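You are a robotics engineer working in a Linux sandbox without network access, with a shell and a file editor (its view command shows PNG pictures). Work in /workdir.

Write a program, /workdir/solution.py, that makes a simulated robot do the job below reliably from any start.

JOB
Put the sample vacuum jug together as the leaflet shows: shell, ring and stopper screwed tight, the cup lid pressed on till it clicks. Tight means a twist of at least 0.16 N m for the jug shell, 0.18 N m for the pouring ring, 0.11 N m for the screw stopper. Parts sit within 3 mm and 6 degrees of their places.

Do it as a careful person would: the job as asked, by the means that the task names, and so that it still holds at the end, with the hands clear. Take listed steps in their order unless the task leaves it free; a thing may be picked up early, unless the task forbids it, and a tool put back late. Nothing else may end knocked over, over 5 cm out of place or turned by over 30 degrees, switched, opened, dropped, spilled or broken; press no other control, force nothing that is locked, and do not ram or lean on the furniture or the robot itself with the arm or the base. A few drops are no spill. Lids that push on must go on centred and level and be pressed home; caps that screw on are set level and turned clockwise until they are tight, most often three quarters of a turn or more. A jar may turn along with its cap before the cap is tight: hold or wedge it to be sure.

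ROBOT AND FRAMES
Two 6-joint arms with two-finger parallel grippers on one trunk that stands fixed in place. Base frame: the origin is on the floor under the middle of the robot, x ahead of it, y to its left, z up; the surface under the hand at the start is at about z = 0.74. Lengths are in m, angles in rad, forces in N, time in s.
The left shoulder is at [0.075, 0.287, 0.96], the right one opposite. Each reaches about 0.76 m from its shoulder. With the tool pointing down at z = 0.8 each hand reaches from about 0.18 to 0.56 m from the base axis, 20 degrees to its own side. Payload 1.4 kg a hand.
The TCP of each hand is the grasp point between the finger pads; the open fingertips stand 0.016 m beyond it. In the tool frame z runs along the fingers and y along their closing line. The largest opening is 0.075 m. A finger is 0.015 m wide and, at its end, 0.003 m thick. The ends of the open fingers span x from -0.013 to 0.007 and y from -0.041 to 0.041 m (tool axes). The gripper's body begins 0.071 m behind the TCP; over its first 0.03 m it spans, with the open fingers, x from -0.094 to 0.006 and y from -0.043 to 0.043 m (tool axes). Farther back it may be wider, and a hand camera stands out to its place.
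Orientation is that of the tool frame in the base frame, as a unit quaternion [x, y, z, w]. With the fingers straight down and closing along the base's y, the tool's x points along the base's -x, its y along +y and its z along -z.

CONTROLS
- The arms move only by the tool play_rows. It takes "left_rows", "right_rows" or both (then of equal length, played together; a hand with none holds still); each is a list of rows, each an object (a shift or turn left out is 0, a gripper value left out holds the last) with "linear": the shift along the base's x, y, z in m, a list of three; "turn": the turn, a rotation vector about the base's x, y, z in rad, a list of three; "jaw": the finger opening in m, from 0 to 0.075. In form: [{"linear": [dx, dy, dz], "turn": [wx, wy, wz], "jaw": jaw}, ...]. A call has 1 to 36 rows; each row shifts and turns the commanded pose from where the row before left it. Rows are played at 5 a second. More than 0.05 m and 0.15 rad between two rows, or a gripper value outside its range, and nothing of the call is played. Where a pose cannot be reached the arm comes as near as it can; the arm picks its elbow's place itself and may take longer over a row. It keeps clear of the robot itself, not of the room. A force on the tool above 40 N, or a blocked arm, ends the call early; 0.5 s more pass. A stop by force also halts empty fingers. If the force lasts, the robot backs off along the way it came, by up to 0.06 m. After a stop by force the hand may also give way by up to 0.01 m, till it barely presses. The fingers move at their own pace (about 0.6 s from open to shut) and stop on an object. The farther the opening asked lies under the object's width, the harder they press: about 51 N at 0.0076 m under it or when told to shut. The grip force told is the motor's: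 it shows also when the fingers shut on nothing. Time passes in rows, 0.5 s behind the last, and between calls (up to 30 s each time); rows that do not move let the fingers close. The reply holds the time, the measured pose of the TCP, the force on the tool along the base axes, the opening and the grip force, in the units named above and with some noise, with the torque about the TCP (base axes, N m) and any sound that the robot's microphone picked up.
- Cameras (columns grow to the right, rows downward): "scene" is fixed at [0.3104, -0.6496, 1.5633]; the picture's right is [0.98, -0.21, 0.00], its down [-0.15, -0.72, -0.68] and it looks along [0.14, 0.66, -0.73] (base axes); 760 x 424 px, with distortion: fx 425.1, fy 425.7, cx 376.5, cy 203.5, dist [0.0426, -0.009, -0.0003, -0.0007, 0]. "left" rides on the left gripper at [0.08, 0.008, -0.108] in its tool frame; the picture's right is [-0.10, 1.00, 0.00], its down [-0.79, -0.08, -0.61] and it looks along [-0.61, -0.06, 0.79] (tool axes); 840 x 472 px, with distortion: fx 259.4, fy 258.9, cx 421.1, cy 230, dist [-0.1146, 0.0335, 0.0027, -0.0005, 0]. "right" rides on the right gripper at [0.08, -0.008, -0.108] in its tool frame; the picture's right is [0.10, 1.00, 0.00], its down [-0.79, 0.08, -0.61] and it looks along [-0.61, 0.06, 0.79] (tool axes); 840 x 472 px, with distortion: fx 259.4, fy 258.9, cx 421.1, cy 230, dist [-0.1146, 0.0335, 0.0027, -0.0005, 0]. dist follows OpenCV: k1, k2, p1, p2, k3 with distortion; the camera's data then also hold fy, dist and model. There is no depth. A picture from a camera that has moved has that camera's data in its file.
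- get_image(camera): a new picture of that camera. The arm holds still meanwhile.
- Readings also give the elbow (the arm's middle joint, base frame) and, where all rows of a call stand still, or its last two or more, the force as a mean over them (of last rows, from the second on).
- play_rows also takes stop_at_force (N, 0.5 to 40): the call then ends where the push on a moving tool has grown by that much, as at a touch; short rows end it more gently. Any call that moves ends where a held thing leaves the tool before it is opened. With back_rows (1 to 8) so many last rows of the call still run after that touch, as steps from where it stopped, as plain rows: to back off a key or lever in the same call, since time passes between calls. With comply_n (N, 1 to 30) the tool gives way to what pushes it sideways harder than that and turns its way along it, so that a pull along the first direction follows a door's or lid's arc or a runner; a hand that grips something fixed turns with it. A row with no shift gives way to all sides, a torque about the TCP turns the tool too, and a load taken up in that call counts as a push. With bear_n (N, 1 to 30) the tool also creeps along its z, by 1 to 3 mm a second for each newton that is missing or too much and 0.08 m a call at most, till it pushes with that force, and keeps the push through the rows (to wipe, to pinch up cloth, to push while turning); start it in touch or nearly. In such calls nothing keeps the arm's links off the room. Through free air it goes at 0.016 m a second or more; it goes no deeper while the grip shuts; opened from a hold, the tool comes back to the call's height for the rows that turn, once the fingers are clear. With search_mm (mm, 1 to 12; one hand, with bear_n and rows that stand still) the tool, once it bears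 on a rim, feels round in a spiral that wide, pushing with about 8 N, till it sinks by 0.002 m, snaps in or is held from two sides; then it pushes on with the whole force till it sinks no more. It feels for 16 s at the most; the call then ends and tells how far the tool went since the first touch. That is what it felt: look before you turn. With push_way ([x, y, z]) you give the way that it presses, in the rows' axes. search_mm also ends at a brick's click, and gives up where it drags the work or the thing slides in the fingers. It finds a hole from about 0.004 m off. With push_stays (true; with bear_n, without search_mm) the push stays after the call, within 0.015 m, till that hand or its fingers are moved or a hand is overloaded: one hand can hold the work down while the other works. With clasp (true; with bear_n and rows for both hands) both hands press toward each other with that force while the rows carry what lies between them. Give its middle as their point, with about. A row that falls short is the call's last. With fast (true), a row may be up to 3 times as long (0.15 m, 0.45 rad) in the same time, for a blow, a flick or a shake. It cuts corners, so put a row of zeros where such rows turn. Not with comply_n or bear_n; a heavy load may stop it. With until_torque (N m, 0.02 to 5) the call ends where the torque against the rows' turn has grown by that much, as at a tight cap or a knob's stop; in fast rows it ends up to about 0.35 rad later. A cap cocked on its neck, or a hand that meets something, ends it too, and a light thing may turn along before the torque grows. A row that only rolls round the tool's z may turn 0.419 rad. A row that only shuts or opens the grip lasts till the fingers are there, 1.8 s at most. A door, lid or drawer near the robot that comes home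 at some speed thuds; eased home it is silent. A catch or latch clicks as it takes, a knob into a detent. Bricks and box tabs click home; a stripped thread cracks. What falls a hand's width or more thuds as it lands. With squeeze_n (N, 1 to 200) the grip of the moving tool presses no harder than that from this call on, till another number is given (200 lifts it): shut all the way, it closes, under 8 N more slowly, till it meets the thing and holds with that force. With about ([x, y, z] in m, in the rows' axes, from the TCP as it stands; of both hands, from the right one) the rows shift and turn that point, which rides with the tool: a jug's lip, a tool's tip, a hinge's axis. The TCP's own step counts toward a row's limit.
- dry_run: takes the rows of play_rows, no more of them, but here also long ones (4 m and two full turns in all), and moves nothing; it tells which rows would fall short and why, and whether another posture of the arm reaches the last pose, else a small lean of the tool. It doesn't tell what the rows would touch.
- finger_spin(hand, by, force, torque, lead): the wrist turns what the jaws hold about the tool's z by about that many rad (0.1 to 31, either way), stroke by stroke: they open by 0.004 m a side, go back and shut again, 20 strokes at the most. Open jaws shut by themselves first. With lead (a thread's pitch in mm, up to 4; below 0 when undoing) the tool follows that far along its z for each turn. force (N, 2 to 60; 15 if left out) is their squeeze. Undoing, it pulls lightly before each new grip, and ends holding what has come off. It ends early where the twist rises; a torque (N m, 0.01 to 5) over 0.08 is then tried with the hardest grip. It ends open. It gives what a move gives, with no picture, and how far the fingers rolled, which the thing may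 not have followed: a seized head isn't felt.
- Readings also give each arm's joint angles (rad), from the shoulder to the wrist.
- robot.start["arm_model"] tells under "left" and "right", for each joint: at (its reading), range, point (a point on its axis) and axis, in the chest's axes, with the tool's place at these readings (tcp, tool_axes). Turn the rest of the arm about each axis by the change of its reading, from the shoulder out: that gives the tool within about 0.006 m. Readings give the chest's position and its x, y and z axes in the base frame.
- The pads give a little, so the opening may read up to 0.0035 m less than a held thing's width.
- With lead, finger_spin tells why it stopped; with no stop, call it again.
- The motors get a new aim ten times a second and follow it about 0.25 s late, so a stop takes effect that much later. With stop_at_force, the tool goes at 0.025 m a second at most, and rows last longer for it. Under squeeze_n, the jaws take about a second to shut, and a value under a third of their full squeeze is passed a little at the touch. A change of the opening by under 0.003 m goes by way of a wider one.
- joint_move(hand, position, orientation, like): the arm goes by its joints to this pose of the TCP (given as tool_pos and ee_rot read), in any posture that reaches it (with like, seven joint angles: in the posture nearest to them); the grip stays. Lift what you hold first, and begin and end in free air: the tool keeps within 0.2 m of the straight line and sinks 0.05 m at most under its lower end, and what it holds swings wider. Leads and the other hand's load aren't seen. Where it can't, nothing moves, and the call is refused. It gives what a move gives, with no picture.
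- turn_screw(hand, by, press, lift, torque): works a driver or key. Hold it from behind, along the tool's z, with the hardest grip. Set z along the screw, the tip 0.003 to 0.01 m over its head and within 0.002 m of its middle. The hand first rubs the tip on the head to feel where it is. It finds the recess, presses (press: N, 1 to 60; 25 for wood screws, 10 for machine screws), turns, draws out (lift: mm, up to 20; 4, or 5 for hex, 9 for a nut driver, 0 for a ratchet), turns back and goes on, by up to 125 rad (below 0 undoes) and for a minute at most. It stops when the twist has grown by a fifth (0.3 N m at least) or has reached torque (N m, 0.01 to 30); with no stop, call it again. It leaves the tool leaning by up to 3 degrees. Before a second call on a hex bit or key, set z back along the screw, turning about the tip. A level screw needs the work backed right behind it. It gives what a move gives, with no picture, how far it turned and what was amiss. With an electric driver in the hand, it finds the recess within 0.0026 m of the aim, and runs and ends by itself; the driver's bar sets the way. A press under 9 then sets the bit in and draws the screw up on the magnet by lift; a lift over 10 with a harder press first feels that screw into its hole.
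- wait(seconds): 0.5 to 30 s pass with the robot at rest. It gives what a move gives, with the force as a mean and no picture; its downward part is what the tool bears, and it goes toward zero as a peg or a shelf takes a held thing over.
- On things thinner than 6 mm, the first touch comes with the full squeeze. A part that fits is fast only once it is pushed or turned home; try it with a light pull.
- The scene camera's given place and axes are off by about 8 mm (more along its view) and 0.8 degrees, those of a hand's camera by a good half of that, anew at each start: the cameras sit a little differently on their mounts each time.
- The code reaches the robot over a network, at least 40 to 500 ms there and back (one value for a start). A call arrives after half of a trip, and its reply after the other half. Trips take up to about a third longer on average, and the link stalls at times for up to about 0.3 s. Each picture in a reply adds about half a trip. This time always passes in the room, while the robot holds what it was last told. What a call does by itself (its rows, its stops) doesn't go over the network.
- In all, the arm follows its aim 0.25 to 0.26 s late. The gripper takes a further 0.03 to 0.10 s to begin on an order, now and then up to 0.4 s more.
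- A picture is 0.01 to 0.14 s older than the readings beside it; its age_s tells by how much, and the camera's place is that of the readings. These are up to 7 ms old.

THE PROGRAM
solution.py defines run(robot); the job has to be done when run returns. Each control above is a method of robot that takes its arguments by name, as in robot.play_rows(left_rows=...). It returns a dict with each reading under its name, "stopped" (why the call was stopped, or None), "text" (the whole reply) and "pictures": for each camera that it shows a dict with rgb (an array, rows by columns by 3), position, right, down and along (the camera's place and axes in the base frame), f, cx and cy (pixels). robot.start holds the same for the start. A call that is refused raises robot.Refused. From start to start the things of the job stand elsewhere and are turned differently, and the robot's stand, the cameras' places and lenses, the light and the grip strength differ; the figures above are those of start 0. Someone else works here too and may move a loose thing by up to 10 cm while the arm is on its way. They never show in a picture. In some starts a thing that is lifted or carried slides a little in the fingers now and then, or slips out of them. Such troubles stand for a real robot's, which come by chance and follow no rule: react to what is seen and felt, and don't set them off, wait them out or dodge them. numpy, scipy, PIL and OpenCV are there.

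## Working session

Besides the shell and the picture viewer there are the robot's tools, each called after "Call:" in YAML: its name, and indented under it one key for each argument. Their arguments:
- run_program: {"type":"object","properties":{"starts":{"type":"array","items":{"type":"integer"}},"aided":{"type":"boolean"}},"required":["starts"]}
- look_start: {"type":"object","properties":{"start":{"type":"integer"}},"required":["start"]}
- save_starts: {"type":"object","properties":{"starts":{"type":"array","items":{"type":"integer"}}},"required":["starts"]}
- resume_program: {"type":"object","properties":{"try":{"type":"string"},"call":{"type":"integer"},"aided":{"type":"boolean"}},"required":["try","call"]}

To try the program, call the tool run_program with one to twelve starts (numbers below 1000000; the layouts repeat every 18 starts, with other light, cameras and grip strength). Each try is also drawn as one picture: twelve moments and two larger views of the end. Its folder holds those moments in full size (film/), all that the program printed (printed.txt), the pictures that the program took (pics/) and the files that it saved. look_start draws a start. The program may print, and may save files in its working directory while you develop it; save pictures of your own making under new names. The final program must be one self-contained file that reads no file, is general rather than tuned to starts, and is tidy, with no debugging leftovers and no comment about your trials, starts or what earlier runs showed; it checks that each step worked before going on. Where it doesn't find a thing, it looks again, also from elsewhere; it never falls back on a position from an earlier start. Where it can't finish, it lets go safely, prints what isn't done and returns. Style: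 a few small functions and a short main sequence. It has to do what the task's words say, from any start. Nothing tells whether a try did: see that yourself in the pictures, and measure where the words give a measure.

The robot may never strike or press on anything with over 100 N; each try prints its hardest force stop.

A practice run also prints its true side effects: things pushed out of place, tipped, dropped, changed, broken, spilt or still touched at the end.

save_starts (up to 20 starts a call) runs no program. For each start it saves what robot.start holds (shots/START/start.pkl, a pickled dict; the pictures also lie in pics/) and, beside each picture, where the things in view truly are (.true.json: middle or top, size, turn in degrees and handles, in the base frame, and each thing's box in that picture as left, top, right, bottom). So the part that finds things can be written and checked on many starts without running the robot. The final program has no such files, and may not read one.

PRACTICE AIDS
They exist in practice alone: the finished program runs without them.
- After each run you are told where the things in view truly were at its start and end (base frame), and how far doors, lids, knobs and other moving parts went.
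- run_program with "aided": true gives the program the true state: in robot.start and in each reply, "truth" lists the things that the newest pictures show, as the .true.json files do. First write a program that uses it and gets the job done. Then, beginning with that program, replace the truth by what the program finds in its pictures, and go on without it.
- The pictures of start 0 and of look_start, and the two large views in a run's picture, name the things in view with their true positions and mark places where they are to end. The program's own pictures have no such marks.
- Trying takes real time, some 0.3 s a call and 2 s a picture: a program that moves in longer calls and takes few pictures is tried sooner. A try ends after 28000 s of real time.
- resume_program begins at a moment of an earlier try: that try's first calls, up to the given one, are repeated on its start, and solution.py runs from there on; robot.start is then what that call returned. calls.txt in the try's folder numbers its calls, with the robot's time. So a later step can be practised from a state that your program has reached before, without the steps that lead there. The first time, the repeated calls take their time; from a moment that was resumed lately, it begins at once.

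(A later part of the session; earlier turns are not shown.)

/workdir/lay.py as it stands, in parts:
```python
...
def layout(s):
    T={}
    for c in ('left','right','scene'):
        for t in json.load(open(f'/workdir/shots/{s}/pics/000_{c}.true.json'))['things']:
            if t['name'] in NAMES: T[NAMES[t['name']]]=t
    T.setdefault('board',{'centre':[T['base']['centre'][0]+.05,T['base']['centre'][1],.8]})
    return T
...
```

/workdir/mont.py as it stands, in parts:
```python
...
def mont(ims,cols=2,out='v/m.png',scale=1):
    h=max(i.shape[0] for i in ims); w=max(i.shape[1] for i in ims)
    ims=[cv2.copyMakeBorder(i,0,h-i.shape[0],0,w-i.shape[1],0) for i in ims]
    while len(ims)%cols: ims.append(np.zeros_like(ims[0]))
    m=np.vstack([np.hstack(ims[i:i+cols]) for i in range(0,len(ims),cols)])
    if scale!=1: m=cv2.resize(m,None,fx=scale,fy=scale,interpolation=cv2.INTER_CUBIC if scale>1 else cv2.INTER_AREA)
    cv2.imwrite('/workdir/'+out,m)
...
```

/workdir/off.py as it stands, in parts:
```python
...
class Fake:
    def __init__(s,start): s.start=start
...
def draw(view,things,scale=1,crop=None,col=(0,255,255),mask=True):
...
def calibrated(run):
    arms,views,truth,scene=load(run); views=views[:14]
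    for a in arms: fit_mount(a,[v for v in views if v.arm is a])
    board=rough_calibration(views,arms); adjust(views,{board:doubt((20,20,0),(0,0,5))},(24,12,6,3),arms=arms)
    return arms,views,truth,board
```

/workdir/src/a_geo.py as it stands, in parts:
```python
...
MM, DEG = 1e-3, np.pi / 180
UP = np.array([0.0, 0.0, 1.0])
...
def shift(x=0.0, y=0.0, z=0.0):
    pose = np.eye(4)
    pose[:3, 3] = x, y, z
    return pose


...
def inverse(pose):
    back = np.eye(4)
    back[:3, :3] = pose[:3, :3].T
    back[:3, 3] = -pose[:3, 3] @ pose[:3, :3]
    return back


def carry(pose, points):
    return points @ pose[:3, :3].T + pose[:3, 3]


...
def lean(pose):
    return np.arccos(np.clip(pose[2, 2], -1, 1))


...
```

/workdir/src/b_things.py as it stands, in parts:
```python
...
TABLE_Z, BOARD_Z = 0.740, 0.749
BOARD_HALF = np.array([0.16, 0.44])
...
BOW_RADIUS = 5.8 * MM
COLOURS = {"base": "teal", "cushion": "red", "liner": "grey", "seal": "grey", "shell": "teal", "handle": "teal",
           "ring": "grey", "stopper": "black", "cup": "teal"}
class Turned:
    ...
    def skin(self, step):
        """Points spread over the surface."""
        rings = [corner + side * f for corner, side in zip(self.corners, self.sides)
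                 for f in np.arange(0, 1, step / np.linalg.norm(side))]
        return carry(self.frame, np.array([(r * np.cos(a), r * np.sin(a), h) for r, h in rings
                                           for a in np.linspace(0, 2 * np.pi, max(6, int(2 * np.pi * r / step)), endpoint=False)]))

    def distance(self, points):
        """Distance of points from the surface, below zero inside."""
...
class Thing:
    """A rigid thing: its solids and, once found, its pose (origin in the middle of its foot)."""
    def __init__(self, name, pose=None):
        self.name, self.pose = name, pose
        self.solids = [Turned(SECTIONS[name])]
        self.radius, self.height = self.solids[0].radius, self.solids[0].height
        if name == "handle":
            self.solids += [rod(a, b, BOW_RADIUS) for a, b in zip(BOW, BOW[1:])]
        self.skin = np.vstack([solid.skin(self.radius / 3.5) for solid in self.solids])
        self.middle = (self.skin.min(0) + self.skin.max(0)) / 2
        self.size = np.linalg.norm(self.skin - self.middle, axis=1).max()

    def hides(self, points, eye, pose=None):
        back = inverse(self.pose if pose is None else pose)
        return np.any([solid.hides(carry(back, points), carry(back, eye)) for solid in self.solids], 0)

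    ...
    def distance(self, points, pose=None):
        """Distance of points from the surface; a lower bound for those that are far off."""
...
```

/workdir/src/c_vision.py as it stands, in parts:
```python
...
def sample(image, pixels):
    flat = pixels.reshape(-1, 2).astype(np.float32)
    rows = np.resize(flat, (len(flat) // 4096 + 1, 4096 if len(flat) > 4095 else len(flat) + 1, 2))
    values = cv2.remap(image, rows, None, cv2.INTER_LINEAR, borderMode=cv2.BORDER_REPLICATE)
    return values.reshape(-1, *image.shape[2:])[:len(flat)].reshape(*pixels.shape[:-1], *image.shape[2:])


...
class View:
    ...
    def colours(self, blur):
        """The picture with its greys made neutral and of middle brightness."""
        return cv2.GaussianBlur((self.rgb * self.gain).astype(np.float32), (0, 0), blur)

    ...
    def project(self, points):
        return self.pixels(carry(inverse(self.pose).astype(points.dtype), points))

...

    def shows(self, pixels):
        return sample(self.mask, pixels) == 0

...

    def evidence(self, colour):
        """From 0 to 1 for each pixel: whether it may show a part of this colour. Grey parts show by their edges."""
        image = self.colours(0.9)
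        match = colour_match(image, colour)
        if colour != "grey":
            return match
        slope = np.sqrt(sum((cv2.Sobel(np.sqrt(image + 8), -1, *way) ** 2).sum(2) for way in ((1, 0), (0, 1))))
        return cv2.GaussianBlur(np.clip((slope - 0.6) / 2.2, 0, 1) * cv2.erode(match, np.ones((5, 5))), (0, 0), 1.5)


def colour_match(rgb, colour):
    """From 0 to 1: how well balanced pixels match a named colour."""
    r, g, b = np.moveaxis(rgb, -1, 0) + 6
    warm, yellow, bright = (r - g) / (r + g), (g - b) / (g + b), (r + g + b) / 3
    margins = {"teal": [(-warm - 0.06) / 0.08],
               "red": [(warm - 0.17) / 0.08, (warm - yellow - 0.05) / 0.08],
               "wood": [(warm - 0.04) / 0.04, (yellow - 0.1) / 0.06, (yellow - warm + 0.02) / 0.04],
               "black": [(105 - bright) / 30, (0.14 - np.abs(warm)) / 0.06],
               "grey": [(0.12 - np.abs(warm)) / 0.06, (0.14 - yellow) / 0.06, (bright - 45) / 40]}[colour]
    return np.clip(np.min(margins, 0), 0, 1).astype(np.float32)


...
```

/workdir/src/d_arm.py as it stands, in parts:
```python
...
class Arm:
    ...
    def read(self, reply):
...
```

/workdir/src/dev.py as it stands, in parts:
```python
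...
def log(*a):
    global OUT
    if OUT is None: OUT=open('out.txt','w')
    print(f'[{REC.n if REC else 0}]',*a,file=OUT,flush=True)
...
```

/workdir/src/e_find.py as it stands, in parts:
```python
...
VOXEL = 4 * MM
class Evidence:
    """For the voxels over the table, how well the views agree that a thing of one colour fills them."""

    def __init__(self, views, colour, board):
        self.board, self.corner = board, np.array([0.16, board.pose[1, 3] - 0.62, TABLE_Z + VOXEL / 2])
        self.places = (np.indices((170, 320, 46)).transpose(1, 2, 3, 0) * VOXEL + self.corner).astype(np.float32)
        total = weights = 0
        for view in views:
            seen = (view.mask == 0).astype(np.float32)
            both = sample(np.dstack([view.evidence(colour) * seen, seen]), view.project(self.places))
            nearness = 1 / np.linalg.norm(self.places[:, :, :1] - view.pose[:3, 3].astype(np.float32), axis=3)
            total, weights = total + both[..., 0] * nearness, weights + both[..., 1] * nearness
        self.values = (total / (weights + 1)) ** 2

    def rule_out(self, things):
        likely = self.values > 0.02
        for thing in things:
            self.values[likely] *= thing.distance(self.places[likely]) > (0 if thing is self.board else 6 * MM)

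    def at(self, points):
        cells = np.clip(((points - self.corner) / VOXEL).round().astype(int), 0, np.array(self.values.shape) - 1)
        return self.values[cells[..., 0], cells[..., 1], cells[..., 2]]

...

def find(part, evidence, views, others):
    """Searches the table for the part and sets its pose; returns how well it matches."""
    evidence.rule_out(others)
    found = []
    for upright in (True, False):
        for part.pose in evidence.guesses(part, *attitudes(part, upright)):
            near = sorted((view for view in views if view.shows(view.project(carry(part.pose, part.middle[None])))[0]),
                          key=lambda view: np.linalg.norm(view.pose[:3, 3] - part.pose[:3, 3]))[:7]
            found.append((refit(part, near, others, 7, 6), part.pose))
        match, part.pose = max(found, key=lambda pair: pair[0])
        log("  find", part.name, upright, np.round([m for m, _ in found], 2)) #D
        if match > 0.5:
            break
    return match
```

View /workdir/start0/pics/000_scene.png

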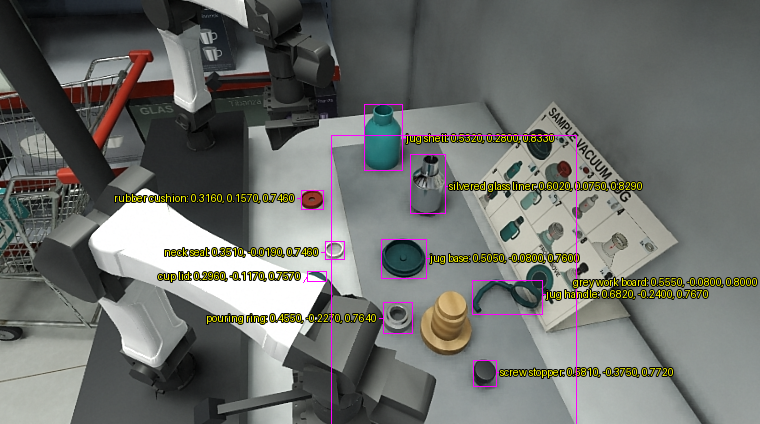

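```bash
cd /workdir && cat mont.py && cat > t19.py <<'EOF'
from off import *
run=sys.argv[1]
arms,views,truth,board=calibrated(run)
ims=[]
for c in ('teal','red','black','grey'):
    t=time.time(); ev=Evidence(views,c,board); ev.rule_out([board]); print(c,time.time()-t)
    im=(np.clip(ev.values.max(2),0,1)**.5*255).astype('uint8')[::-1,::-1]
    im=cv2.cvtColor(cv2.resize(im,None,fx=2,fy=2,interpolation=0),cv2.COLOR_GRAY2BGR)
    for n,t in truth.items():
        if n in COLOURS and COLOURS[n]==c:
            p=(np.array(t['centre'])-ev.corner)/VOXEL
            cv2.putText(im,n,(int(640-2*p[1])+10,int(340-2*p[0])),0,.4,(0,255,255))
    ims.append(im)
cv2.imwrite('v/m.png',np.vstack([np.hstack(ims[:2]),np.hstack(ims[2:])]))
cv2.imwrite('v/n.png',np.vstack([np.hstack([cv2.resize(draw(v,[board],mask=False),None,fx=.6,fy=.6,interpolation=3) for v in (views+views[:1])[i:i+3]]) for i in range(0,15,3)]))
EOF
python3 t19.py 004_start0
```

```text
import sys,cv2,numpy as np
def mont(ims,cols=2,out='v/m.png',scale=1):
    h=max(i.shape[0] for i in ims); w=max(i.shape[1] for i in ims)
    ims=[cv2.copyMakeBorder(i,0,h-i.shape[0],0,w-i.shape[1],0) for i in ims]
    while len(ims)%cols: ims.append(np.zeros_like(ims[0]))
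    m=np.vstack([np.hstack(ims[i:i+cols]) for i in range(0,len(ims),cols)])
    if scale!=1: m=cv2.resize(m,None,fx=scale,fy=scale,interpolation=cv2.INTER_CUBIC if scale>1 else cv2.INTER_AREA)
    cv2.imwrite('/workdir/'+out,m)
if __name__=='__main__':
    ims=[]
    for f in sys.argv[3:]:
        im=cv2.imread(f); cv2.putText(im,f.split('/')[-1][:-4],(5,20),0,0.7,(0,255,255),2); ims.append(im)
    mont(ims,int(sys.argv[1]),scale=float(sys.argv[2]))
teal 2.4819633960723877
red 2.048074245452881
black 2.339693784713745
grey 2.714036464691162
```

View /workdir/v/m.png

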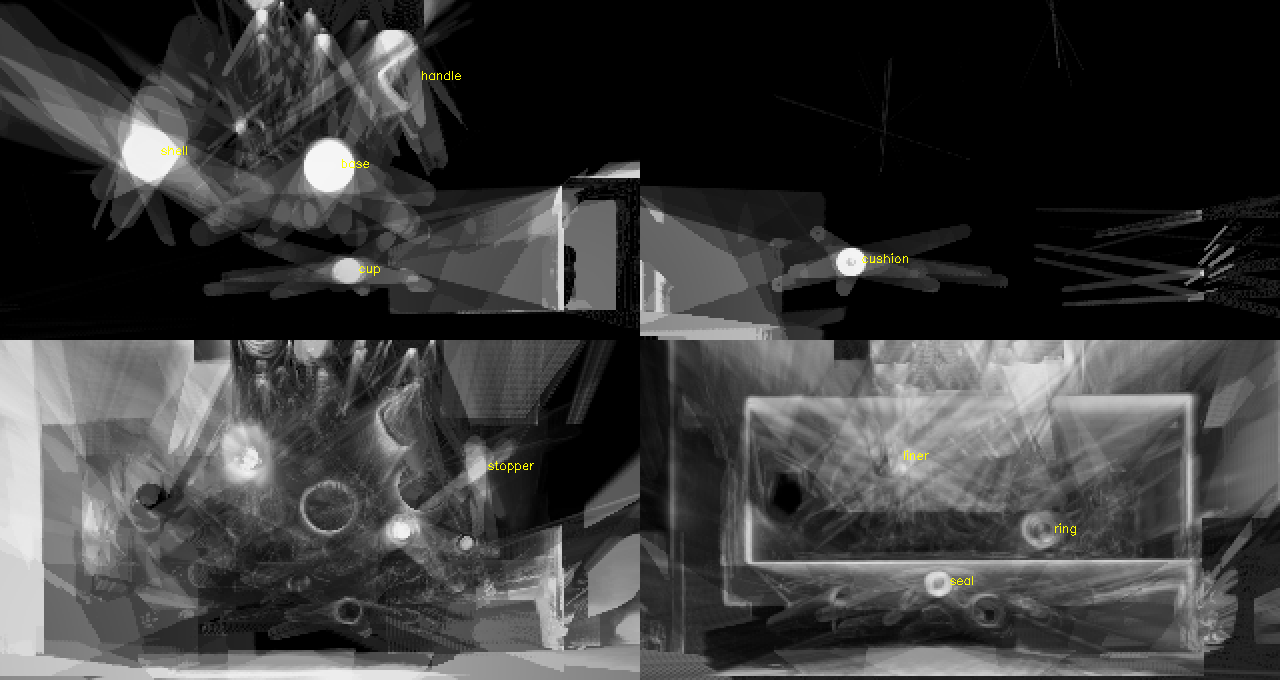

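View /workdir/v/n.png

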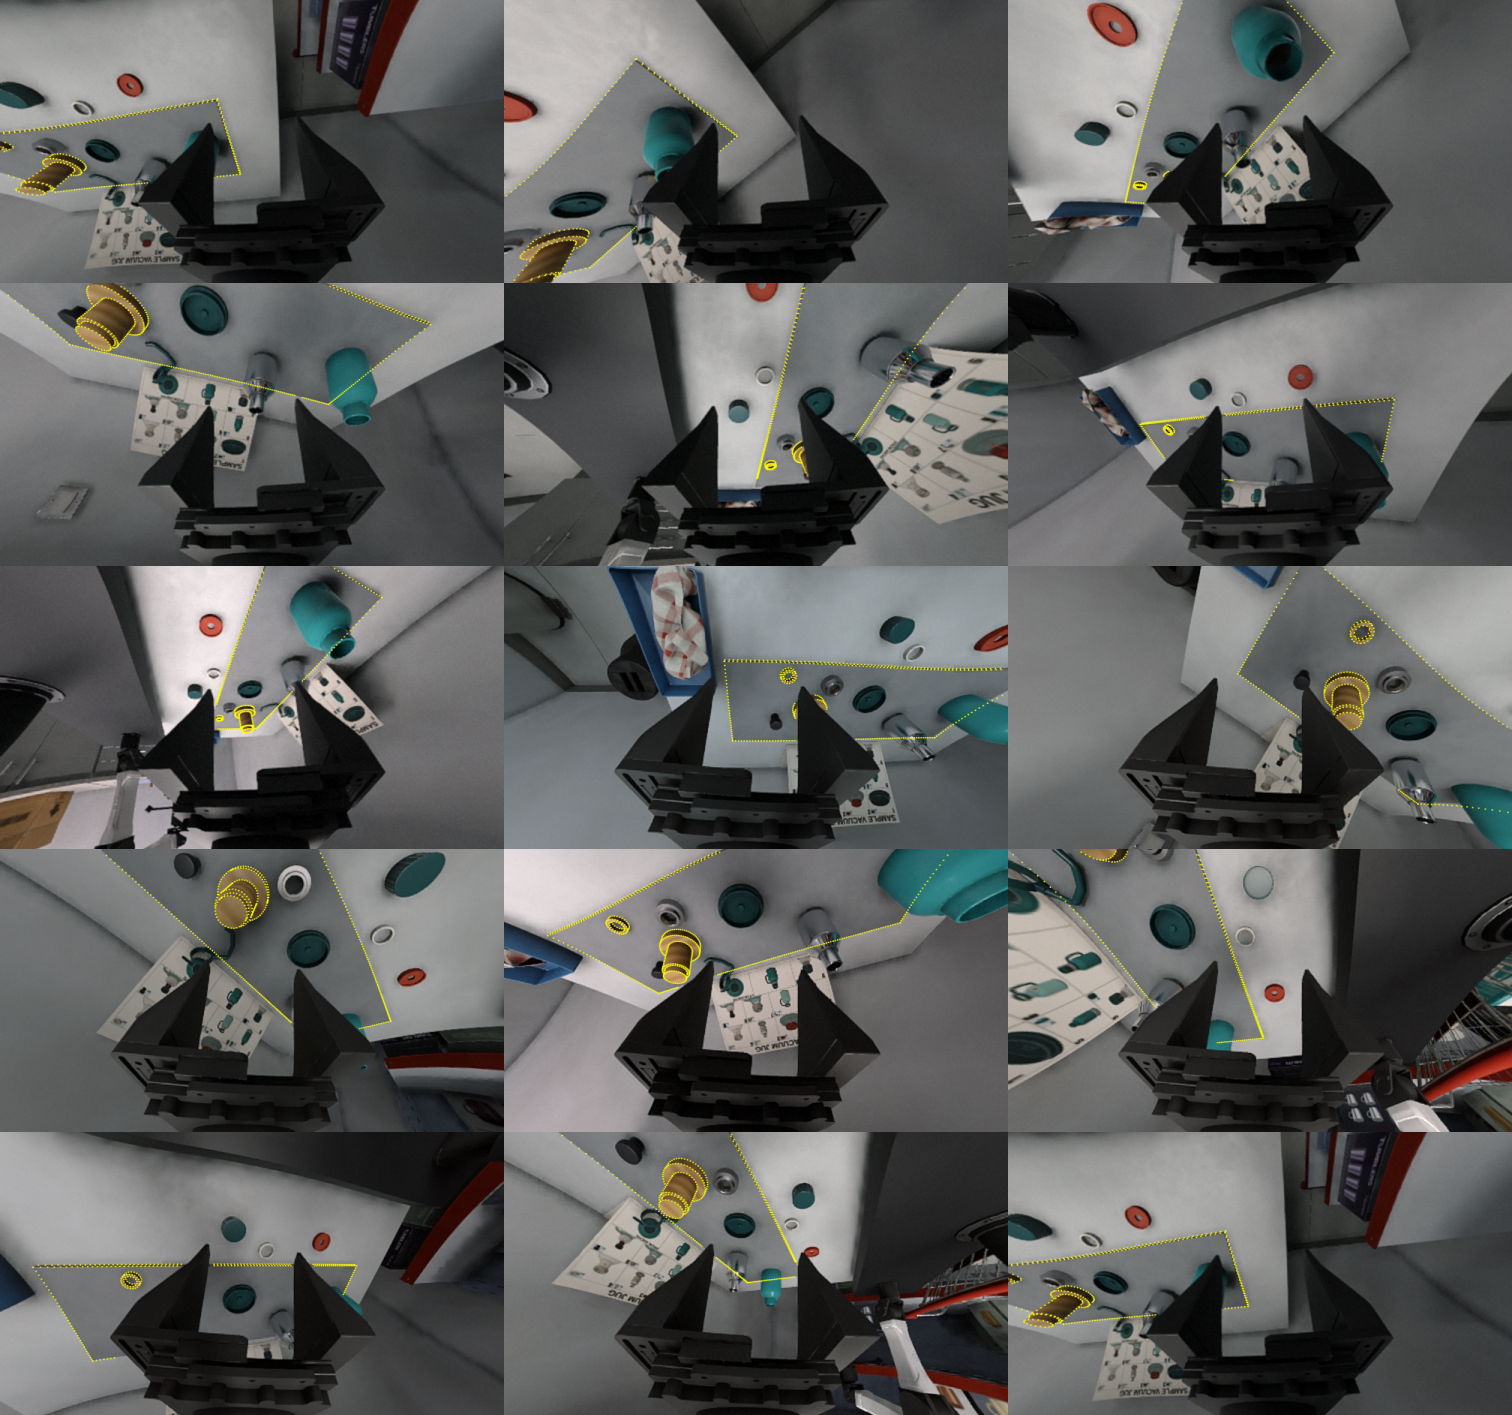

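```bash
cd /workdir && cat lay.py && python3 - <<'EOF'
from lay import *
import numpy as np
R={}
for s in range(18):
    L=layout(s); b=np.array(L['board']['centre'])
    for n,t in L.items():
        R.setdefault(n,[]).append([*(np.array(t['centre'])-b)[:2],t['centre'][0],t['centre'][1],t['tilt']])
for n,v in R.items():
    v=np.array(v); print(n,len(v),v.min(0).round(3),v.max(0).round(3))
EOF
```

```text
from off import *
import json
def layout(s):
    T={}
    for c in ('left','right','scene'):
        for t in json.load(open(f'/workdir/shots/{s}/pics/000_{c}.true.json'))['things']:
            if t['name'] in NAMES: T[NAMES[t['name']]]=t
    T.setdefault('board',{'centre':[T['base']['centre'][0]+.05,T['base']['centre'][1],.8]})
    return T
if __name__=='__main__':
  for s in range(18):
    T=layout(s); o=f'{s:2d} '
    for n in ('base','cushion','liner','seal','shell','handle','ring','stopper','cup'):
        if n not in T: o+=f'{n[:3]} ?   '; continue
        x,y,_=T[n]['centre']; r=min(np.hypot(x-.06,y-.3),np.hypot(x-.06,y+.3))
        o+=f"{n[:3]}({x*100:.0f},{y*100:.0f})r{r*100:.0f}"+(f"t{T[n]['tilt']}" if T[n]['tilt'] else '')+(f"y{T[n]['yaw']:.0f}" if n=='handle' or T[n]['tilt']>45 else '')+' '
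    print(o)Traceback (most recent call last):
  File "<stdin>", line 7, in <module>
KeyError: 'tilt'
```

```bash
cd /workdir && python3 - <<'EOF'
from lay import *
import numpy as np
R={}
for s in range(18):
    L=layout(s); b=np.array(L['board']['centre'])
    for n,t in L.items():
        R.setdefault(n,[]).append([*(np.array(t['centre'])-b)[:2],t['centre'][0],t['centre'][1],t.get('tilt',0)])
for n,v in R.items():
    v=np.array(v); print(n,len(v),v.min(0).round(3),v.max(0).round(3))
EOF
python3 lay.py
```

```text
cushion 18 [-0.298 -0.051  0.257 -0.054  0.   ] [ 0.028  0.297  0.583  0.443 16.   ]
liner 18 [-0.313 -0.032  0.242 -0.112  0.   ] [ 0.072  0.579  0.635  0.599 91.   ]
seal 18 [-0.289 -0.41   0.281 -0.19   0.   ] [ 0.02   0.211  0.575  0.152 21.   ]
handle 18 [-0.218 -0.367  0.387 -0.421 44.   ] [  0.127   0.027   0.729   0.187 145.   ]
shell 18 [-0.191  0.194  0.364  0.259  0.   ] [0.025 0.465 0.581 0.685 9.   ]
ring 18 [-0.284 -0.362  0.271 -0.437  0.   ] [ 0.087  0.061  0.642  0.331 11.   ]
stopper 18 [-0.338 -0.421  0.217 -0.384  0.   ] [0.09  0.053 0.645 0.223 0.   ]
cup 18 [-0.316 -0.413  0.239 -0.481  0.   ] [ 0.08  -0.037  0.635  0.072 15.   ]
base 18 [-0.05   0.     0.505 -0.08   0.   ] [-0.05   0.     0.555  0.27   0.   ]
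board 18 [ 0.     0.     0.555 -0.08   0.   ] [0.    0.    0.605 0.27  0.   ]
 0 bas(50,-8)r50 cus(32,16)r29 lin(60,8)r59 sea(35,-2)r40 she(53,28)r47 han(68,-24)r62t92y129 rin(46,-23)r40 sto(58,-38)r53 cup(30,-12)r30 
 1 bas(56,2)r57 cus(34,32)r28 lin(64,18)r59 sea(37,4)r40 she(55,43)r50 han(73,5)r72t90y-110 rin(36,-12)r34 sto(38,-22)r33 cup(40,-30)r34 
 2 bas(50,-8)r50 cus(47,9)r46 lin(58,17)r54 sea(28,-6)r33 she(40,38)r35t6 han(60,-31)r55t44y49 rin(37,-34)r31t10 sto(50,-20)r45 cup(55,-41)r51 
 3 bas(50,-3)r52 cus(37,21)r32t10 lin(54,32)r48 sea(55,15)r51 she(36,34)r31t7 han(52,-34)r47t44y-27 rin(63,-6)r62 sto(22,-27)r16 cup(30,-20)r26 
 4 bas(50,-8)r50 cus(58,4)r58 lin(63,-11)r60 sea(48,13)r45 she(36,29)r30t7 han(67,-30)r61t46y-153 rin(57,-44)r53 sto(34,-13)r33 cup(37,-48)r36t11 
 5 bas(50,22)r45 cus(46,32)r40 lin(57,40)r52 sea(40,5)r42 she(45,68)r55t8 han(68,8)r66t92y-130 rin(29,22)r25 sto(49,-1)r52 cup(51,-19)r47 
 6 bas(50,-8)r50 cus(40,-5)r42 lin(27,27)r21t91y-91 sea(39,-14)r37t21 she(53,33)r47 han(60,-42)r56t44y117 rin(32,-25)r26 sto(47,-34)r42 cup(45,-24)r40 
 7 bas(56,27)r50 cus(50,44)r47 lin(60,38)r55 sea(52,-10)r50 she(47,64)r53 han(63,-9)r61t44y77 rin(36,33)r30 sto(38,20)r34 cup(48,7)r48 
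 8 bas(56,2)r57 cus(38,-3)r42 lin(52,19)r48 sea(50,-17)r45 she(47,47)r44t7 han(71,-20)r65t93y-63 rin(57,-34)r52 sto(39,-14)r36 cup(34,-30)r28 
 9 bas(56,17)r51 cus(53,30)r47 lin(32,35)r27 sea(32,8)r34 she(58,58)r59 han(57,-20)r52t44y67 rin(52,2)r54 sto(39,22)r34 cup(45,-18)r41 
10 bas(50,-8)r50 cus(26,19)r22 lin(46,23)r40 sea(57,5)r57 she(40,38)r35t6 han(53,-42)r49t44y-17 rin(37,-14)r35t11 sto(64,-20)r59 cup(28,-36)r23 
11 bas(56,27)r50 cus(39,43)r35 lin(59,47)r55 sea(48,8)r48 she(57,61)r59 han(39,19)r35t145y142 rin(64,17)r59 sto(32,21)r28 cup(54,-14)r50 
12 bas(50,2)r53 cus(37,21)r32t10 lin(49,60)r52t91y2 sea(40,-3)r44 she(58,28)r52 han(64,-16)r59t90y72 rin(42,-25)r37 sto(46,-38)r40 cup(56,-31)r51 
13 bas(50,-8)r50 cus(55,22)r49 lin(57,8)r55 sea(33,-10)r33 she(41,34)r36t9 han(66,-21)r61t44y-126 rin(58,-43)r54 sto(46,-38)r41 cup(28,-18)r25 
14 bas(50,-3)r52 cus(46,8)r45 lin(55,12)r52 sea(34,-4)r38 she(53,34)r47 han(44,-36)r38t44y59 rin(64,-22)r59 sto(58,-37)r52 cup(24,-26)r18 
15 bas(50,-8)r50 cus(30,-2)r37 lin(58,4)r59 sea(46,3)r49 she(54,26)r48 han(53,-42)r48t44y24 rin(33,-37)r28 sto(29,-13)r29 cup(38,-46)r36t15 
16 bas(50,22)r45 cus(32,36)r26 lin(24,25)r19t91y-91 sea(51,-19)r46 she(56,41)r51 han(58,-3)r59t44y-155 rin(41,-10)r40 sto(43,-20)r38 cup(64,7)r62 
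17 bas(50,2)r53 cus(39,1)r44t16 lin(40,24)r35 sea(44,14)r41 she(52,44)r48 han(62,-27)r56t44y-139 rin(27,-25)r22 sto(61,-5)r61 cup(47,-33)r41 
```

```bash
cd /workdir && python3 - <<'EOF'
import re
p='src/b_things.py'; s=open(p).read()
s=s.replace('''        self.skin = np.vstack([solid.skin(self.radius / 3.5) for solid in self.solids])
''','''        self.skins = [solid.skin(self.radius / 3.5) for solid in self.solids]
        self.skin = np.vstack(self.skins)
''')
s=s.replace('''    def hides(self, points, eye, pose=None):
        back = inverse(self.pose if pose is None else pose)
        return np.any([solid.hides(''','''    def pieces(self, pose=None):
        """Sets of points whose hulls cover the thing."""
        return [carry(self.pose if pose is None else pose, skin) for skin in self.skins]

    def hides(self, points, eye, pose=None):
        back = inverse(self.pose if pose is None else pose)
        return np.any([solid.hides(''')
s=s.replace('''    def hides(self, points, eye, pose=None):
        pose = self.pose if pose is None else pose
''','''    def pieces(self):
        """Sets of points whose hulls cover the fixtures, the leaflet, the tub and the board's edges."""
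        def box(low, high):
            return np.array(list(itertools.product(*np.linspace(low, high, 7).T)))

        leaflet = box((0.172, -0.185, -0.009), (0.18, 0.27, 0.265))
        leaflet[:, 0] += 0.7 * (leaflet[:, 2] + 0.009)
        corners = np.c_[BOARD_HALF * [(-1, -1), (1, -1), (1, 1), (-1, 1), (-1, -1)], np.zeros(5)]
        edges = [box(a - 0.009 * UP, b) for ends in itertools.pairwise(corners) for a, b in itertools.pairwise(np.linspace(*ends, 16))]
        return ([carry(self.pose, points) for points in (leaflet, box((-0.35, -0.7, 0), (-0.08, -0.47, 0.09)), *edges)]
                + [piece for thing, place in self.fixtures for piece in thing.pieces(self.pose @ place)])

    def hides(self, points, eye, pose=None):
        pose = self.pose if pose is None else pose
''')
open(p,'w').write(s)
p='src/c_vision.py'; s=open(p).read()
s=s.replace('''    def shows(self, pixels):''','''    def uncovered(self, things):
        """One where the picture shows neither the gripper nor any of the things, else zero."""
        mask = self.mask.copy()
        for piece in (piece for thing in things for piece in thing.pieces()):
            cv2.fillConvexPoly(mask, cv2.convexHull(self.project(piece).round().astype(np.int32)), 1)
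        return (cv2.dilate(mask, np.ones((7, 7))) == 0).astype(np.float32)

    def shows(self, pixels):''')
open(p,'w').write(s)
p='src/e_find.py'; s=open(p).read()
a=s.index('    def __init__(self, views, colour, board):'); b=s.index('    def at(self, points):')
s=s[:a]+'''    def __init__(self, views, colour, known):
        self.board, *parts = known
        self.corner = np.array([0.17, self.board.pose[1, 3] - 0.52, TABLE_Z + VOXEL / 2])
        size = np.array([self.board.pose[0, 3] + 0.05, 1.14, 0.18]) / VOXEL
        self.places = (np.indices(size.astype(int)).transpose(1, 2, 3, 0) * VOXEL + self.corner).astype(np.float32)
        total = weights = 0
        for view in views:
            seen = view.uncovered(known)
            both = sample(np.dstack([view.evidence(colour) * seen, seen]), view.project(self.places))
            nearness = 1 / np.linalg.norm(self.places[:, :, :1] - view.pose[:3, 3].astype(np.float32), axis=3)
            total, weights = total + both[..., 0] * nearness, weights + both[..., 1] * nearness
        self.values = np.pad((total / (weights + 3))[1:-1, 1:-1] ** 2, ((1, 1), (1, 1), (0, 0)))

'''+s[b:]
s=s.replace('''def find(part, evidence, views, others):''','def find(part, views, others):').replace('''    evidence.rule_out(others)
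    found = []
''','''    evidence, found = Evidence(views, COLOURS[part.name], others), []
''')
open(p,'w').write(s)
EOF
cat > t19.py <<'EOF'
from off import *
ims=[]
for run in sys.argv[1:]:
  arms,views,truth,board=calibrated(run)
  known=[board]
  for c,ns in (('teal',('shell','base','cup','cushion')),('teal',()),('black',('stopper',)),('grey',())):
    t=time.time(); ev=Evidence(views,c,known); print(c,time.time()-t)
    im=(np.clip(ev.values.max(2),0,1)**.5*255).astype('uint8')[::-1,::-1]
    im=cv2.cvtColor(cv2.resize(im,None,fx=1.5,fy=1.5,interpolation=0),cv2.COLOR_GRAY2BGR)
    for n,t in truth.items():
        if n in COLOURS and COLOURS[n]==c:
            p=(np.array(t['centre'])-ev.corner)/VOXEL
            cv2.putText(im,n,(int(im.shape[1]-1.5*p[1])+10,int(im.shape[0]-1.5*p[0])),0,.4,(0,255,255))
    if len(known)>1: ims.append(im)
    for n in ns: p=Thing(n); p.pose=shift(*truth[n]['centre'])@shift(z=-p.height/2); known.append(p)
mont(ims,3)
EOF
python3 t19.py 004_start0 004_start7 004_start11 004_start14 005_start20 | head -4
```

```text
teal 2.7161107063293457
teal 2.1939306259155273
black 1.883836030960083
grey 2.1852715015411377
```

View /workdir/v/m.png

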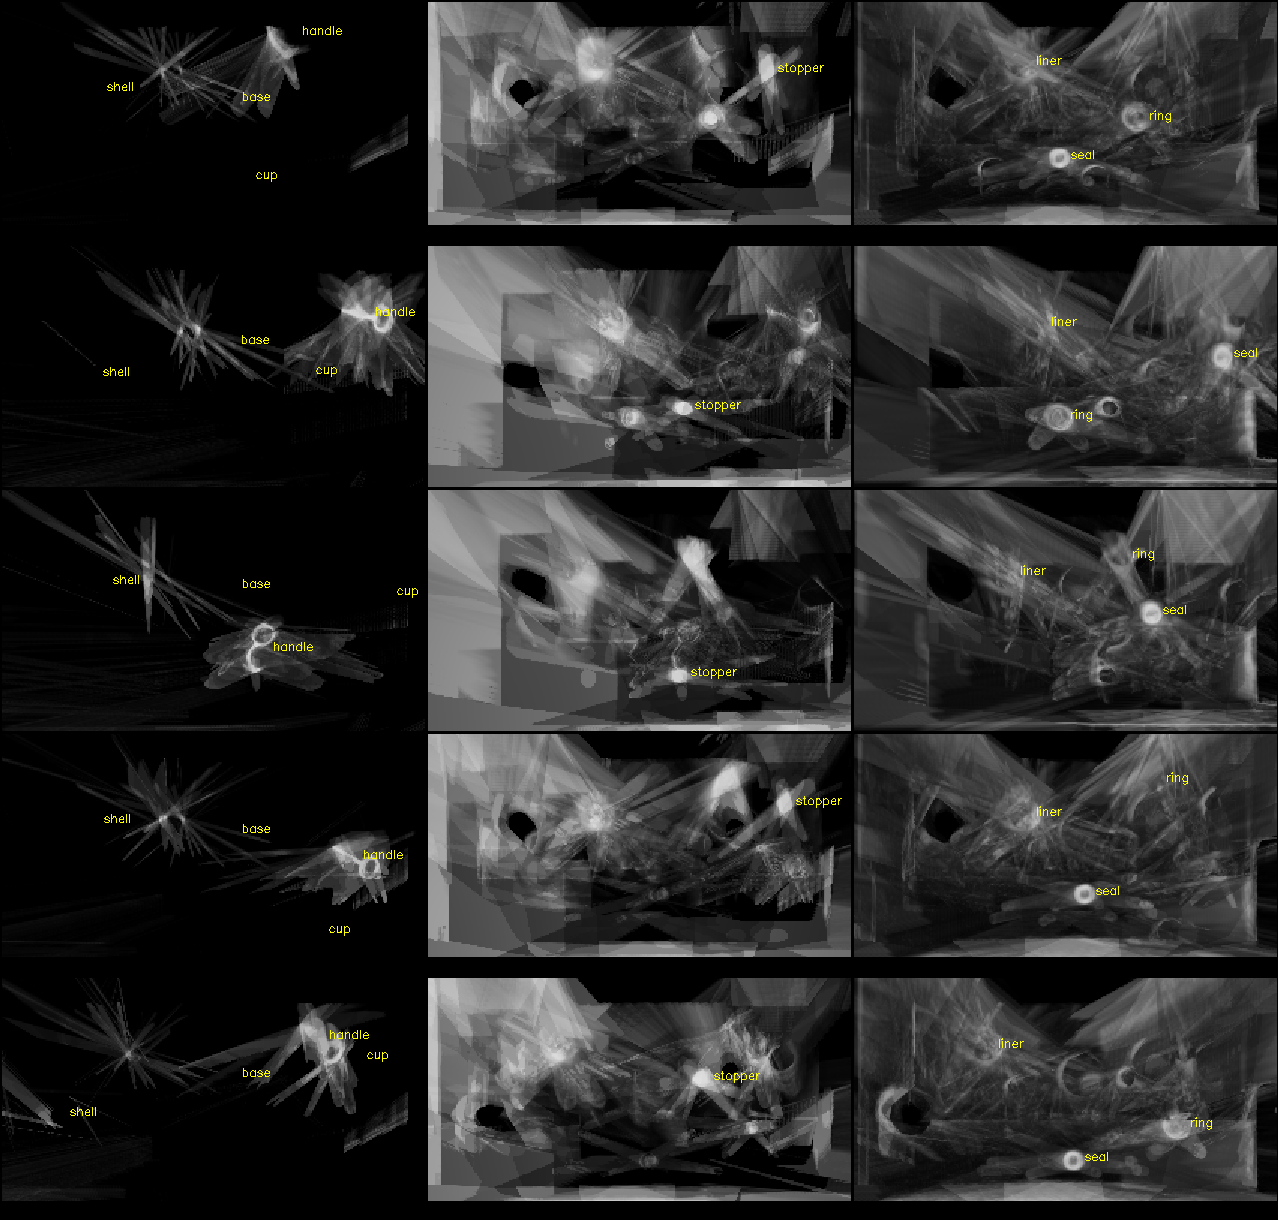

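```bash
cd /workdir && python3 - <<'EOF'
p='src/c_vision.py'; s=open(p).read()
a=s.index('    def evidence(self, colour):'); b=s.index('def colour_match')
s=s[:a]+'''    def evidence(self, colour):
        """From 0 to 1 for each pixel: whether it may show a part of this colour. Greys must stand out from their ground."""
        image = self.colours(0.8)
        if colour in ("teal", "red"):
            return colour_match(image, colour)
        level = (np.log(image.mean(2) + 10) * 40).astype(np.uint8)
        level = np.where(self.mask, np.median(level[self.mask == 0]), level).astype(np.uint8)
        darker = (cv2.medianBlur(level, 91).astype(np.float32) - level) / 40
        contrast = (darker - 0.2) / 0.4 if colour == "black" else (np.abs(darker) - 0.06) / 0.2
        return cv2.dilate(np.clip(contrast, 0, 1), np.ones((2, 2))) * colour_match(image, "grey")


'''+s[b:]
s=s.replace('''               "black": [(105 - bright) / 30, (0.14 - np.abs(warm)) / 0.06],
               "grey": [(0.12 - np.abs(warm)) / 0.06, (0.14 - yellow) / 0.06, (bright - 45) / 40]}[colour]''','''               "black": [(115 - bright) / 30, (0.14 - np.abs(warm)) / 0.06],
               "grey": [(0.14 - np.abs(warm)) / 0.06, (0.16 - yellow) / 0.06]}[colour]''')
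open(p,'w').write(s)
p='src/e_find.py'; s=open(p).read()
s=s.replace("seen = view.uncovered(known)","seen = view.uncovered(parts if colour == \"teal\" else known)")
open(p,'w').write(s)
EOF
python3 t19.py 004_start0 004_start7 004_start11 004_start14 005_start20 | head -4
```

```text
teal 2.0288045406341553
teal 2.043821334838867
black 2.1966028213500977
grey 1.9706807136535645
```

View /workdir/v/m.png

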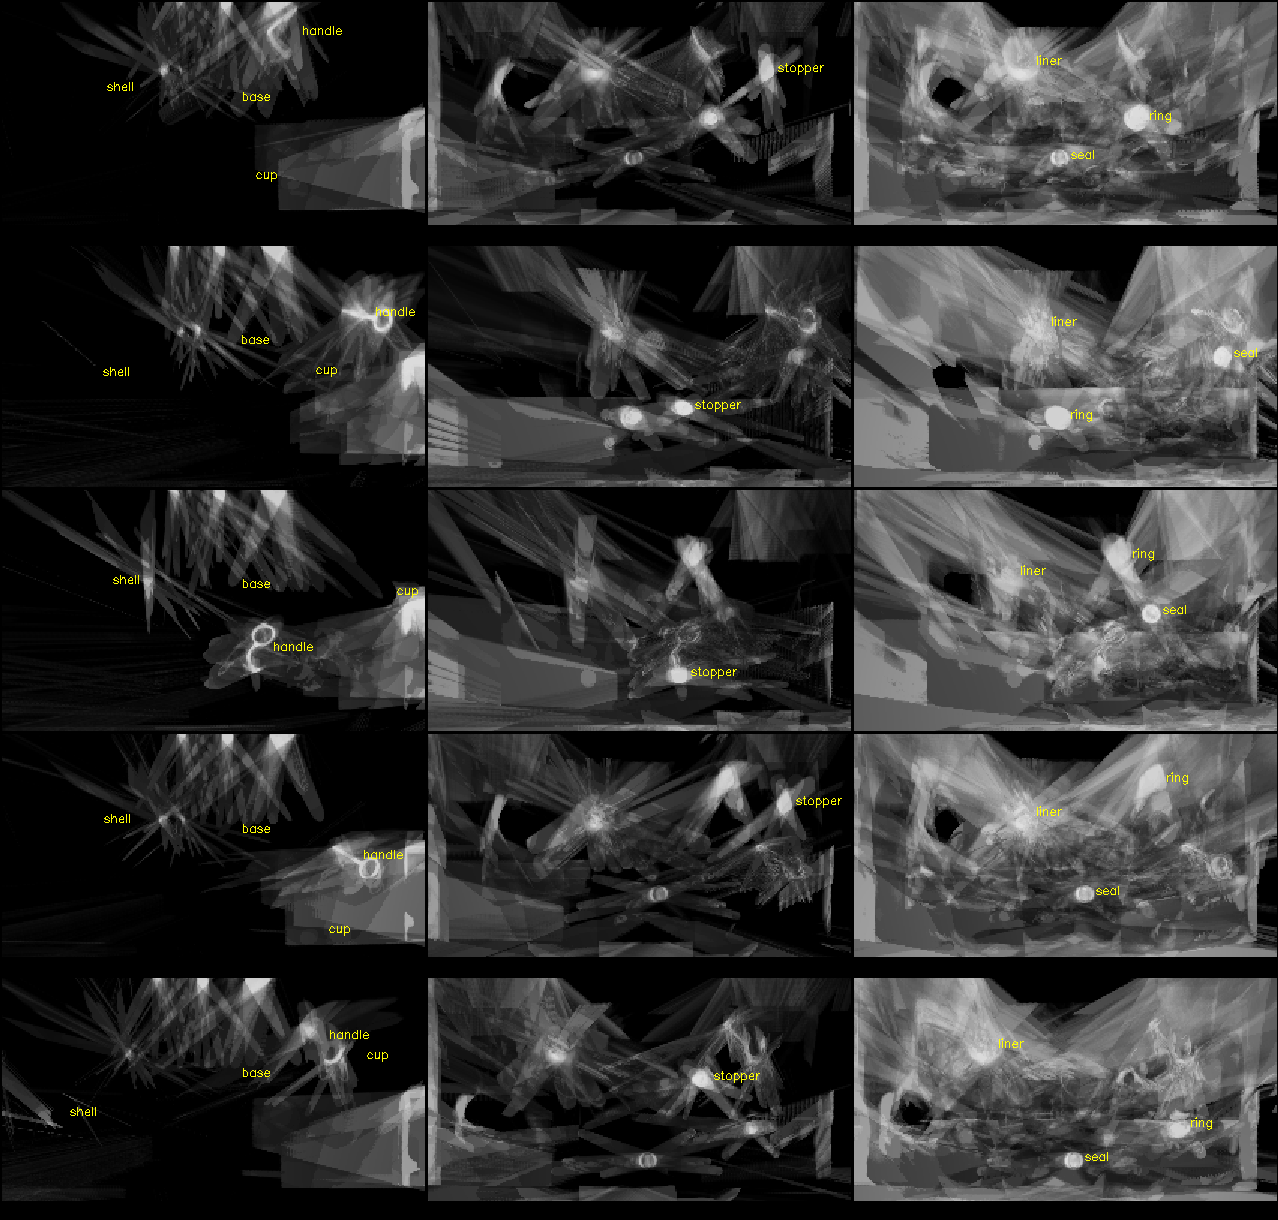

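```bash
cd /workdir && python3 - <<'EOF'
p='src/c_vision.py'; s=open(p).read()
s=s.replace('''contrast = (darker - 0.2) / 0.4 if colour == "black" else (np.abs(darker) - 0.06) / 0.2
        return cv2.dilate(np.clip(contrast, 0, 1), np.ones((2, 2))) * colour_match(image, "grey")''','''contrast = (-darker - 0.03) / 0.12 if colour == "white" else (darker - 0.15) / 0.4
        return np.clip(contrast, 0, 1) * colour_match(image, "grey")''')
s=s.replace('''{"teal": [(-warm - 0.06) / 0.08],''','''{"teal": [(-warm - 0.06) / 0.08, (yellow + 0.13) / 0.04],''')
s=s.replace('''               "grey": [''','''               "white": [(bright - 50) / 30, (0.14 - np.abs(warm)) / 0.06],
               "grey": [''')
open(p,'w').write(s)
p='src/b_things.py'; s=open(p).read()
s=s.replace('"seal": "grey"','"seal": "white"')
open(p,'w').write(s)
p='src/e_find.py'; s=open(p).read()
s=s.replace('''((1, 1), (1, 1), (0, 0)))
''','''((1, 1), (1, 1), (0, 0)))
        likely = self.values > 0.03
        self.values[likely] *= self.board.distance(self.places[likely]) > 0
''')
open(p,'w').write(s)
EOF
cat > t18.py <<'EOF'
from off import *
for run in sys.argv[1:]:
    arms,views,truth,board=calibrated(run); things=[board]; o=run+' '; t0=time.time()
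    for n in ('shell','base','cushion','cup','liner','ring','stopper','handle','seal'):
        p=Thing(n); m=find(p,views,things)
        e=np.linalg.norm(carry(p.pose,p.middle)-truth[n]['centre'])/MM; dt=lean(p.pose)/DEG-truth[n]['tilt']
        bad=e>(6 if n!='handle' else 15) or abs(dt)>8
        if m>0.35: things.append(p)
        o+=f"{n[:3]} {m:.2f} {e:.0f}mm {dt:+.0f}{' BAD' if bad else ''}| "
    print(o,round(time.time()-t0))
    pickle.dump({t.name:t.pose for t in things},open(f'runs/{run}/found.pkl','wb'))
EOF
export OMP_NUM_THREADS=1 OPENBLAS_NUM_THREADS=1; (V=1 python3 t18.py 004_start0 004_start7 > /tmp/a.txt 2>&1 &  V=1 python3 t18.py 004_start11 004_start14 005_start20 > /tmp/b.txt 2>&1; wait); cat /tmp/a.txt /tmp/b.txt
```

```text
  find shell True [0.64 0.65 0.26 0.1  0.09 0.11]
  find base True [0.58 0.58 0.23 0.22 0.15 0.1 ]
  find cushion True [0.65 0.58 0.4  0.26 0.16 0.06]
  find cup True [0.91 0.16 0.27 0.08 0.04 0.11]
  find liner True [0.12 0.07 0.1  0.09 0.06 0.08]
  find liner False [0.12 0.07 0.1  0.09 0.06 0.08 0.13 0.13 0.13 0.1  0.07 0.09]
  find ring True [0.2  0.19 0.48 0.06 0.13 0.1 ]
  find ring False [0.2  0.19 0.48 0.06 0.13 0.1  0.2  0.25 0.2  0.2  0.16 0.2 ]
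  find stopper True [0.8  0.19 0.11 0.14 0.25 0.21]
  find handle True [0.31 0.42 0.34 0.35 0.21 0.23]
  find handle False [0.31 0.42 0.34 0.35 0.21 0.23 0.27 0.32 0.16 0.41 0.29 0.21]
  find seal True [0.13 0.22 0.12 0.2  0.19 0.1 ]
  find seal False [0.13 0.22 0.12 0.2  0.19 0.1  0.18 0.12 0.14 0.14 0.21 0.21]
004_start0 she 0.65 3mm +0| bas 0.58 1mm +2| cus 0.65 3mm +1| cup 0.91 2mm +0| lin 0.13 455mm +172 BAD| rin 0.48 2mm +14 BAD| sto 0.80 2mm +1| han 0.42 82mm +49 BAD| sea 0.22 40mm +12 BAD|  59
  find shell True [0.68 0.49 0.67 0.27 0.19 0.33]
  find base True [0.58 0.59 0.18 0.16 0.14 0.15]
  find cushion True [0.72 0.3  0.34 0.14 0.23 0.1 ]
  find cup True [0.89 0.18 0.12 0.31 0.22 0.11]
  find liner True [0.1  0.11 0.17 0.11 0.14 0.08]
  find liner False [0.1  0.11 0.17 0.11 0.14 0.08 0.14 0.14 0.16 0.16 0.12 0.14]
  find ring True [0.72 0.16 0.17 0.15 0.16 0.06]
  find stopper True [0.74 0.23 0.19 0.12 0.15 0.13]
  find handle True [0.16 0.17 0.24 0.15 0.22 0.1 ]
  find handle False [0.16 0.17 0.24 0.15 0.22 0.1  0.65 0.27 0.34 0.13 0.22 0.19]
  find seal True [0.16 0.09 0.14 0.15 0.11 0.12]
  find seal False [0.16 0.09 0.14 0.15 0.11 0.12 0.22 0.27 0.19 0.21 0.14 0.17]
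004_start7 she 0.68 3mm +0| bas 0.59 0mm +1| cus 0.72 3mm +2| cup 0.89 2mm +0| lin 0.17 278mm +4 BAD| rin 0.72 3mm +1| sto 0.74 2mm +1| han 0.65 2mm -1| sea 0.27 301mm +86 BAD|  69
  find shell True [0.61 0.6  0.58 0.16 0.19 0.25]
  find base True [0.58 0.59 0.57 0.22 0.14 0.12]
  find cushion True [0.64 0.54 0.11 0.11 0.15 0.14]
  find cup True [0.86 0.08 0.11 0.25 0.33 0.07]
  find liner True [0.13 0.13 0.09 0.07 0.08 0.1 ]
  find liner False [0.13 0.13 0.09 0.07 0.08 0.1  0.12 0.14 0.13 0.08 0.12 0.1 ]
  find ring True [0.19 0.61 0.6  0.08 0.17 0.2 ]
  find stopper True [0.69 0.11 0.1  0.21 0.12 0.11]
  find handle True [0.19 0.18 0.18 0.17 0.14 0.16]
  find handle False [0.19 0.18 0.18 0.17 0.14 0.16 0.18 0.15 0.14 0.14 0.08 0.18]
  find seal True [0.16 0.08 0.16 0.12 0.1  0.85]
004_start11 she 0.61 2mm +0| bas 0.59 1mm +1| cus 0.64 3mm +1| cup 0.86 2mm +1| lin 0.14 343mm +87 BAD| rin 0.61 2mm +0| sto 0.69 3mm +2| han 0.19 368mm -35 BAD| sea 0.85 2mm +0|  57
  find shell True [0.67 0.66 0.64 0.34 0.09 0.09]
  find base True [0.56 0.19 0.15 0.16 0.1  0.09]
  find cushion True [0.67 0.59 0.05 0.06 0.09 0.07]
  find cup True [0.89 0.25 0.21 0.13 0.16 0.17]
  find liner True [0.15 0.15 0.16 0.06 0.6  0.05]
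  find ring True [0.56 0.2  0.16 0.11 0.1  0.4 ]
  find stopper True [0.78 0.12 0.51 0.17 0.45 0.15]
  find handle True [0.66 0.18 0.14 0.11 0.1  0.14]
  find seal True [0.08 0.19 0.12 0.1  0.18 0.02]
  find seal False [0.08 0.19 0.12 0.1  0.18 0.02 0.12 0.12 0.12 0.09 0.16]
004_start14 she 0.67 2mm +0| bas 0.56 1mm +1| cus 0.67 2mm +1| cup 0.89 2mm +1| lin 0.60 1mm +1| rin 0.56 2mm +1| sto 0.78 0mm +1| han 0.66 1mm -0| sea 0.19 414mm +3 BAD|  59
  find shell True [0.66 0.66 0.53 0.22 0.26 0.13]
  find base True [0.55 0.4  0.19 0.18 0.13 0.07]
  find cushion True [0.66 0.24 0.18 0.08 0.05 0.06]
  find cup True [0.81 0.81 0.4  0.18 0.25 0.24]
  find liner True [0.07 0.06 0.15 0.18 0.09 0.08]
  find liner False [0.07 0.06 0.15 0.18 0.09 0.08 0.15 0.16 0.12 0.05 0.08 0.14]
  find ring True [0.17 0.19 0.15 0.13 0.08 0.09]
  find ring False [0.17 0.19 0.15 0.13 0.08 0.09 0.25 0.19 0.22 0.24 0.21 0.19]
  find stopper True [0.71 0.18 0.19 0.13 0.09 0.39]
  find handle True [0.21 0.15 0.22 0.21 0.11 0.18]
  find handle False [0.21 0.15 0.22 0.21 0.11 0.18 0.25 0.13 0.19 0.12 0.17 0.16]
  find seal True [0.08 0.11 0.07 0.08 0.08]
  find seal False [0.08 0.11 0.07 0.08 0.08 0.18 0.19 0.06 0.07 0.07 0.05]
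005_start20 she 0.66 2mm +0| bas 0.55 1mm +2| cus 0.66 1mm +3| cup 0.81 3mm +0| lin 0.18 380mm +6 BAD| rin 0.25 178mm +86 BAD| sto 0.71 1mm +1| han 0.25 183mm +60 BAD| sea 0.19 530mm +89 BAD|  69
```

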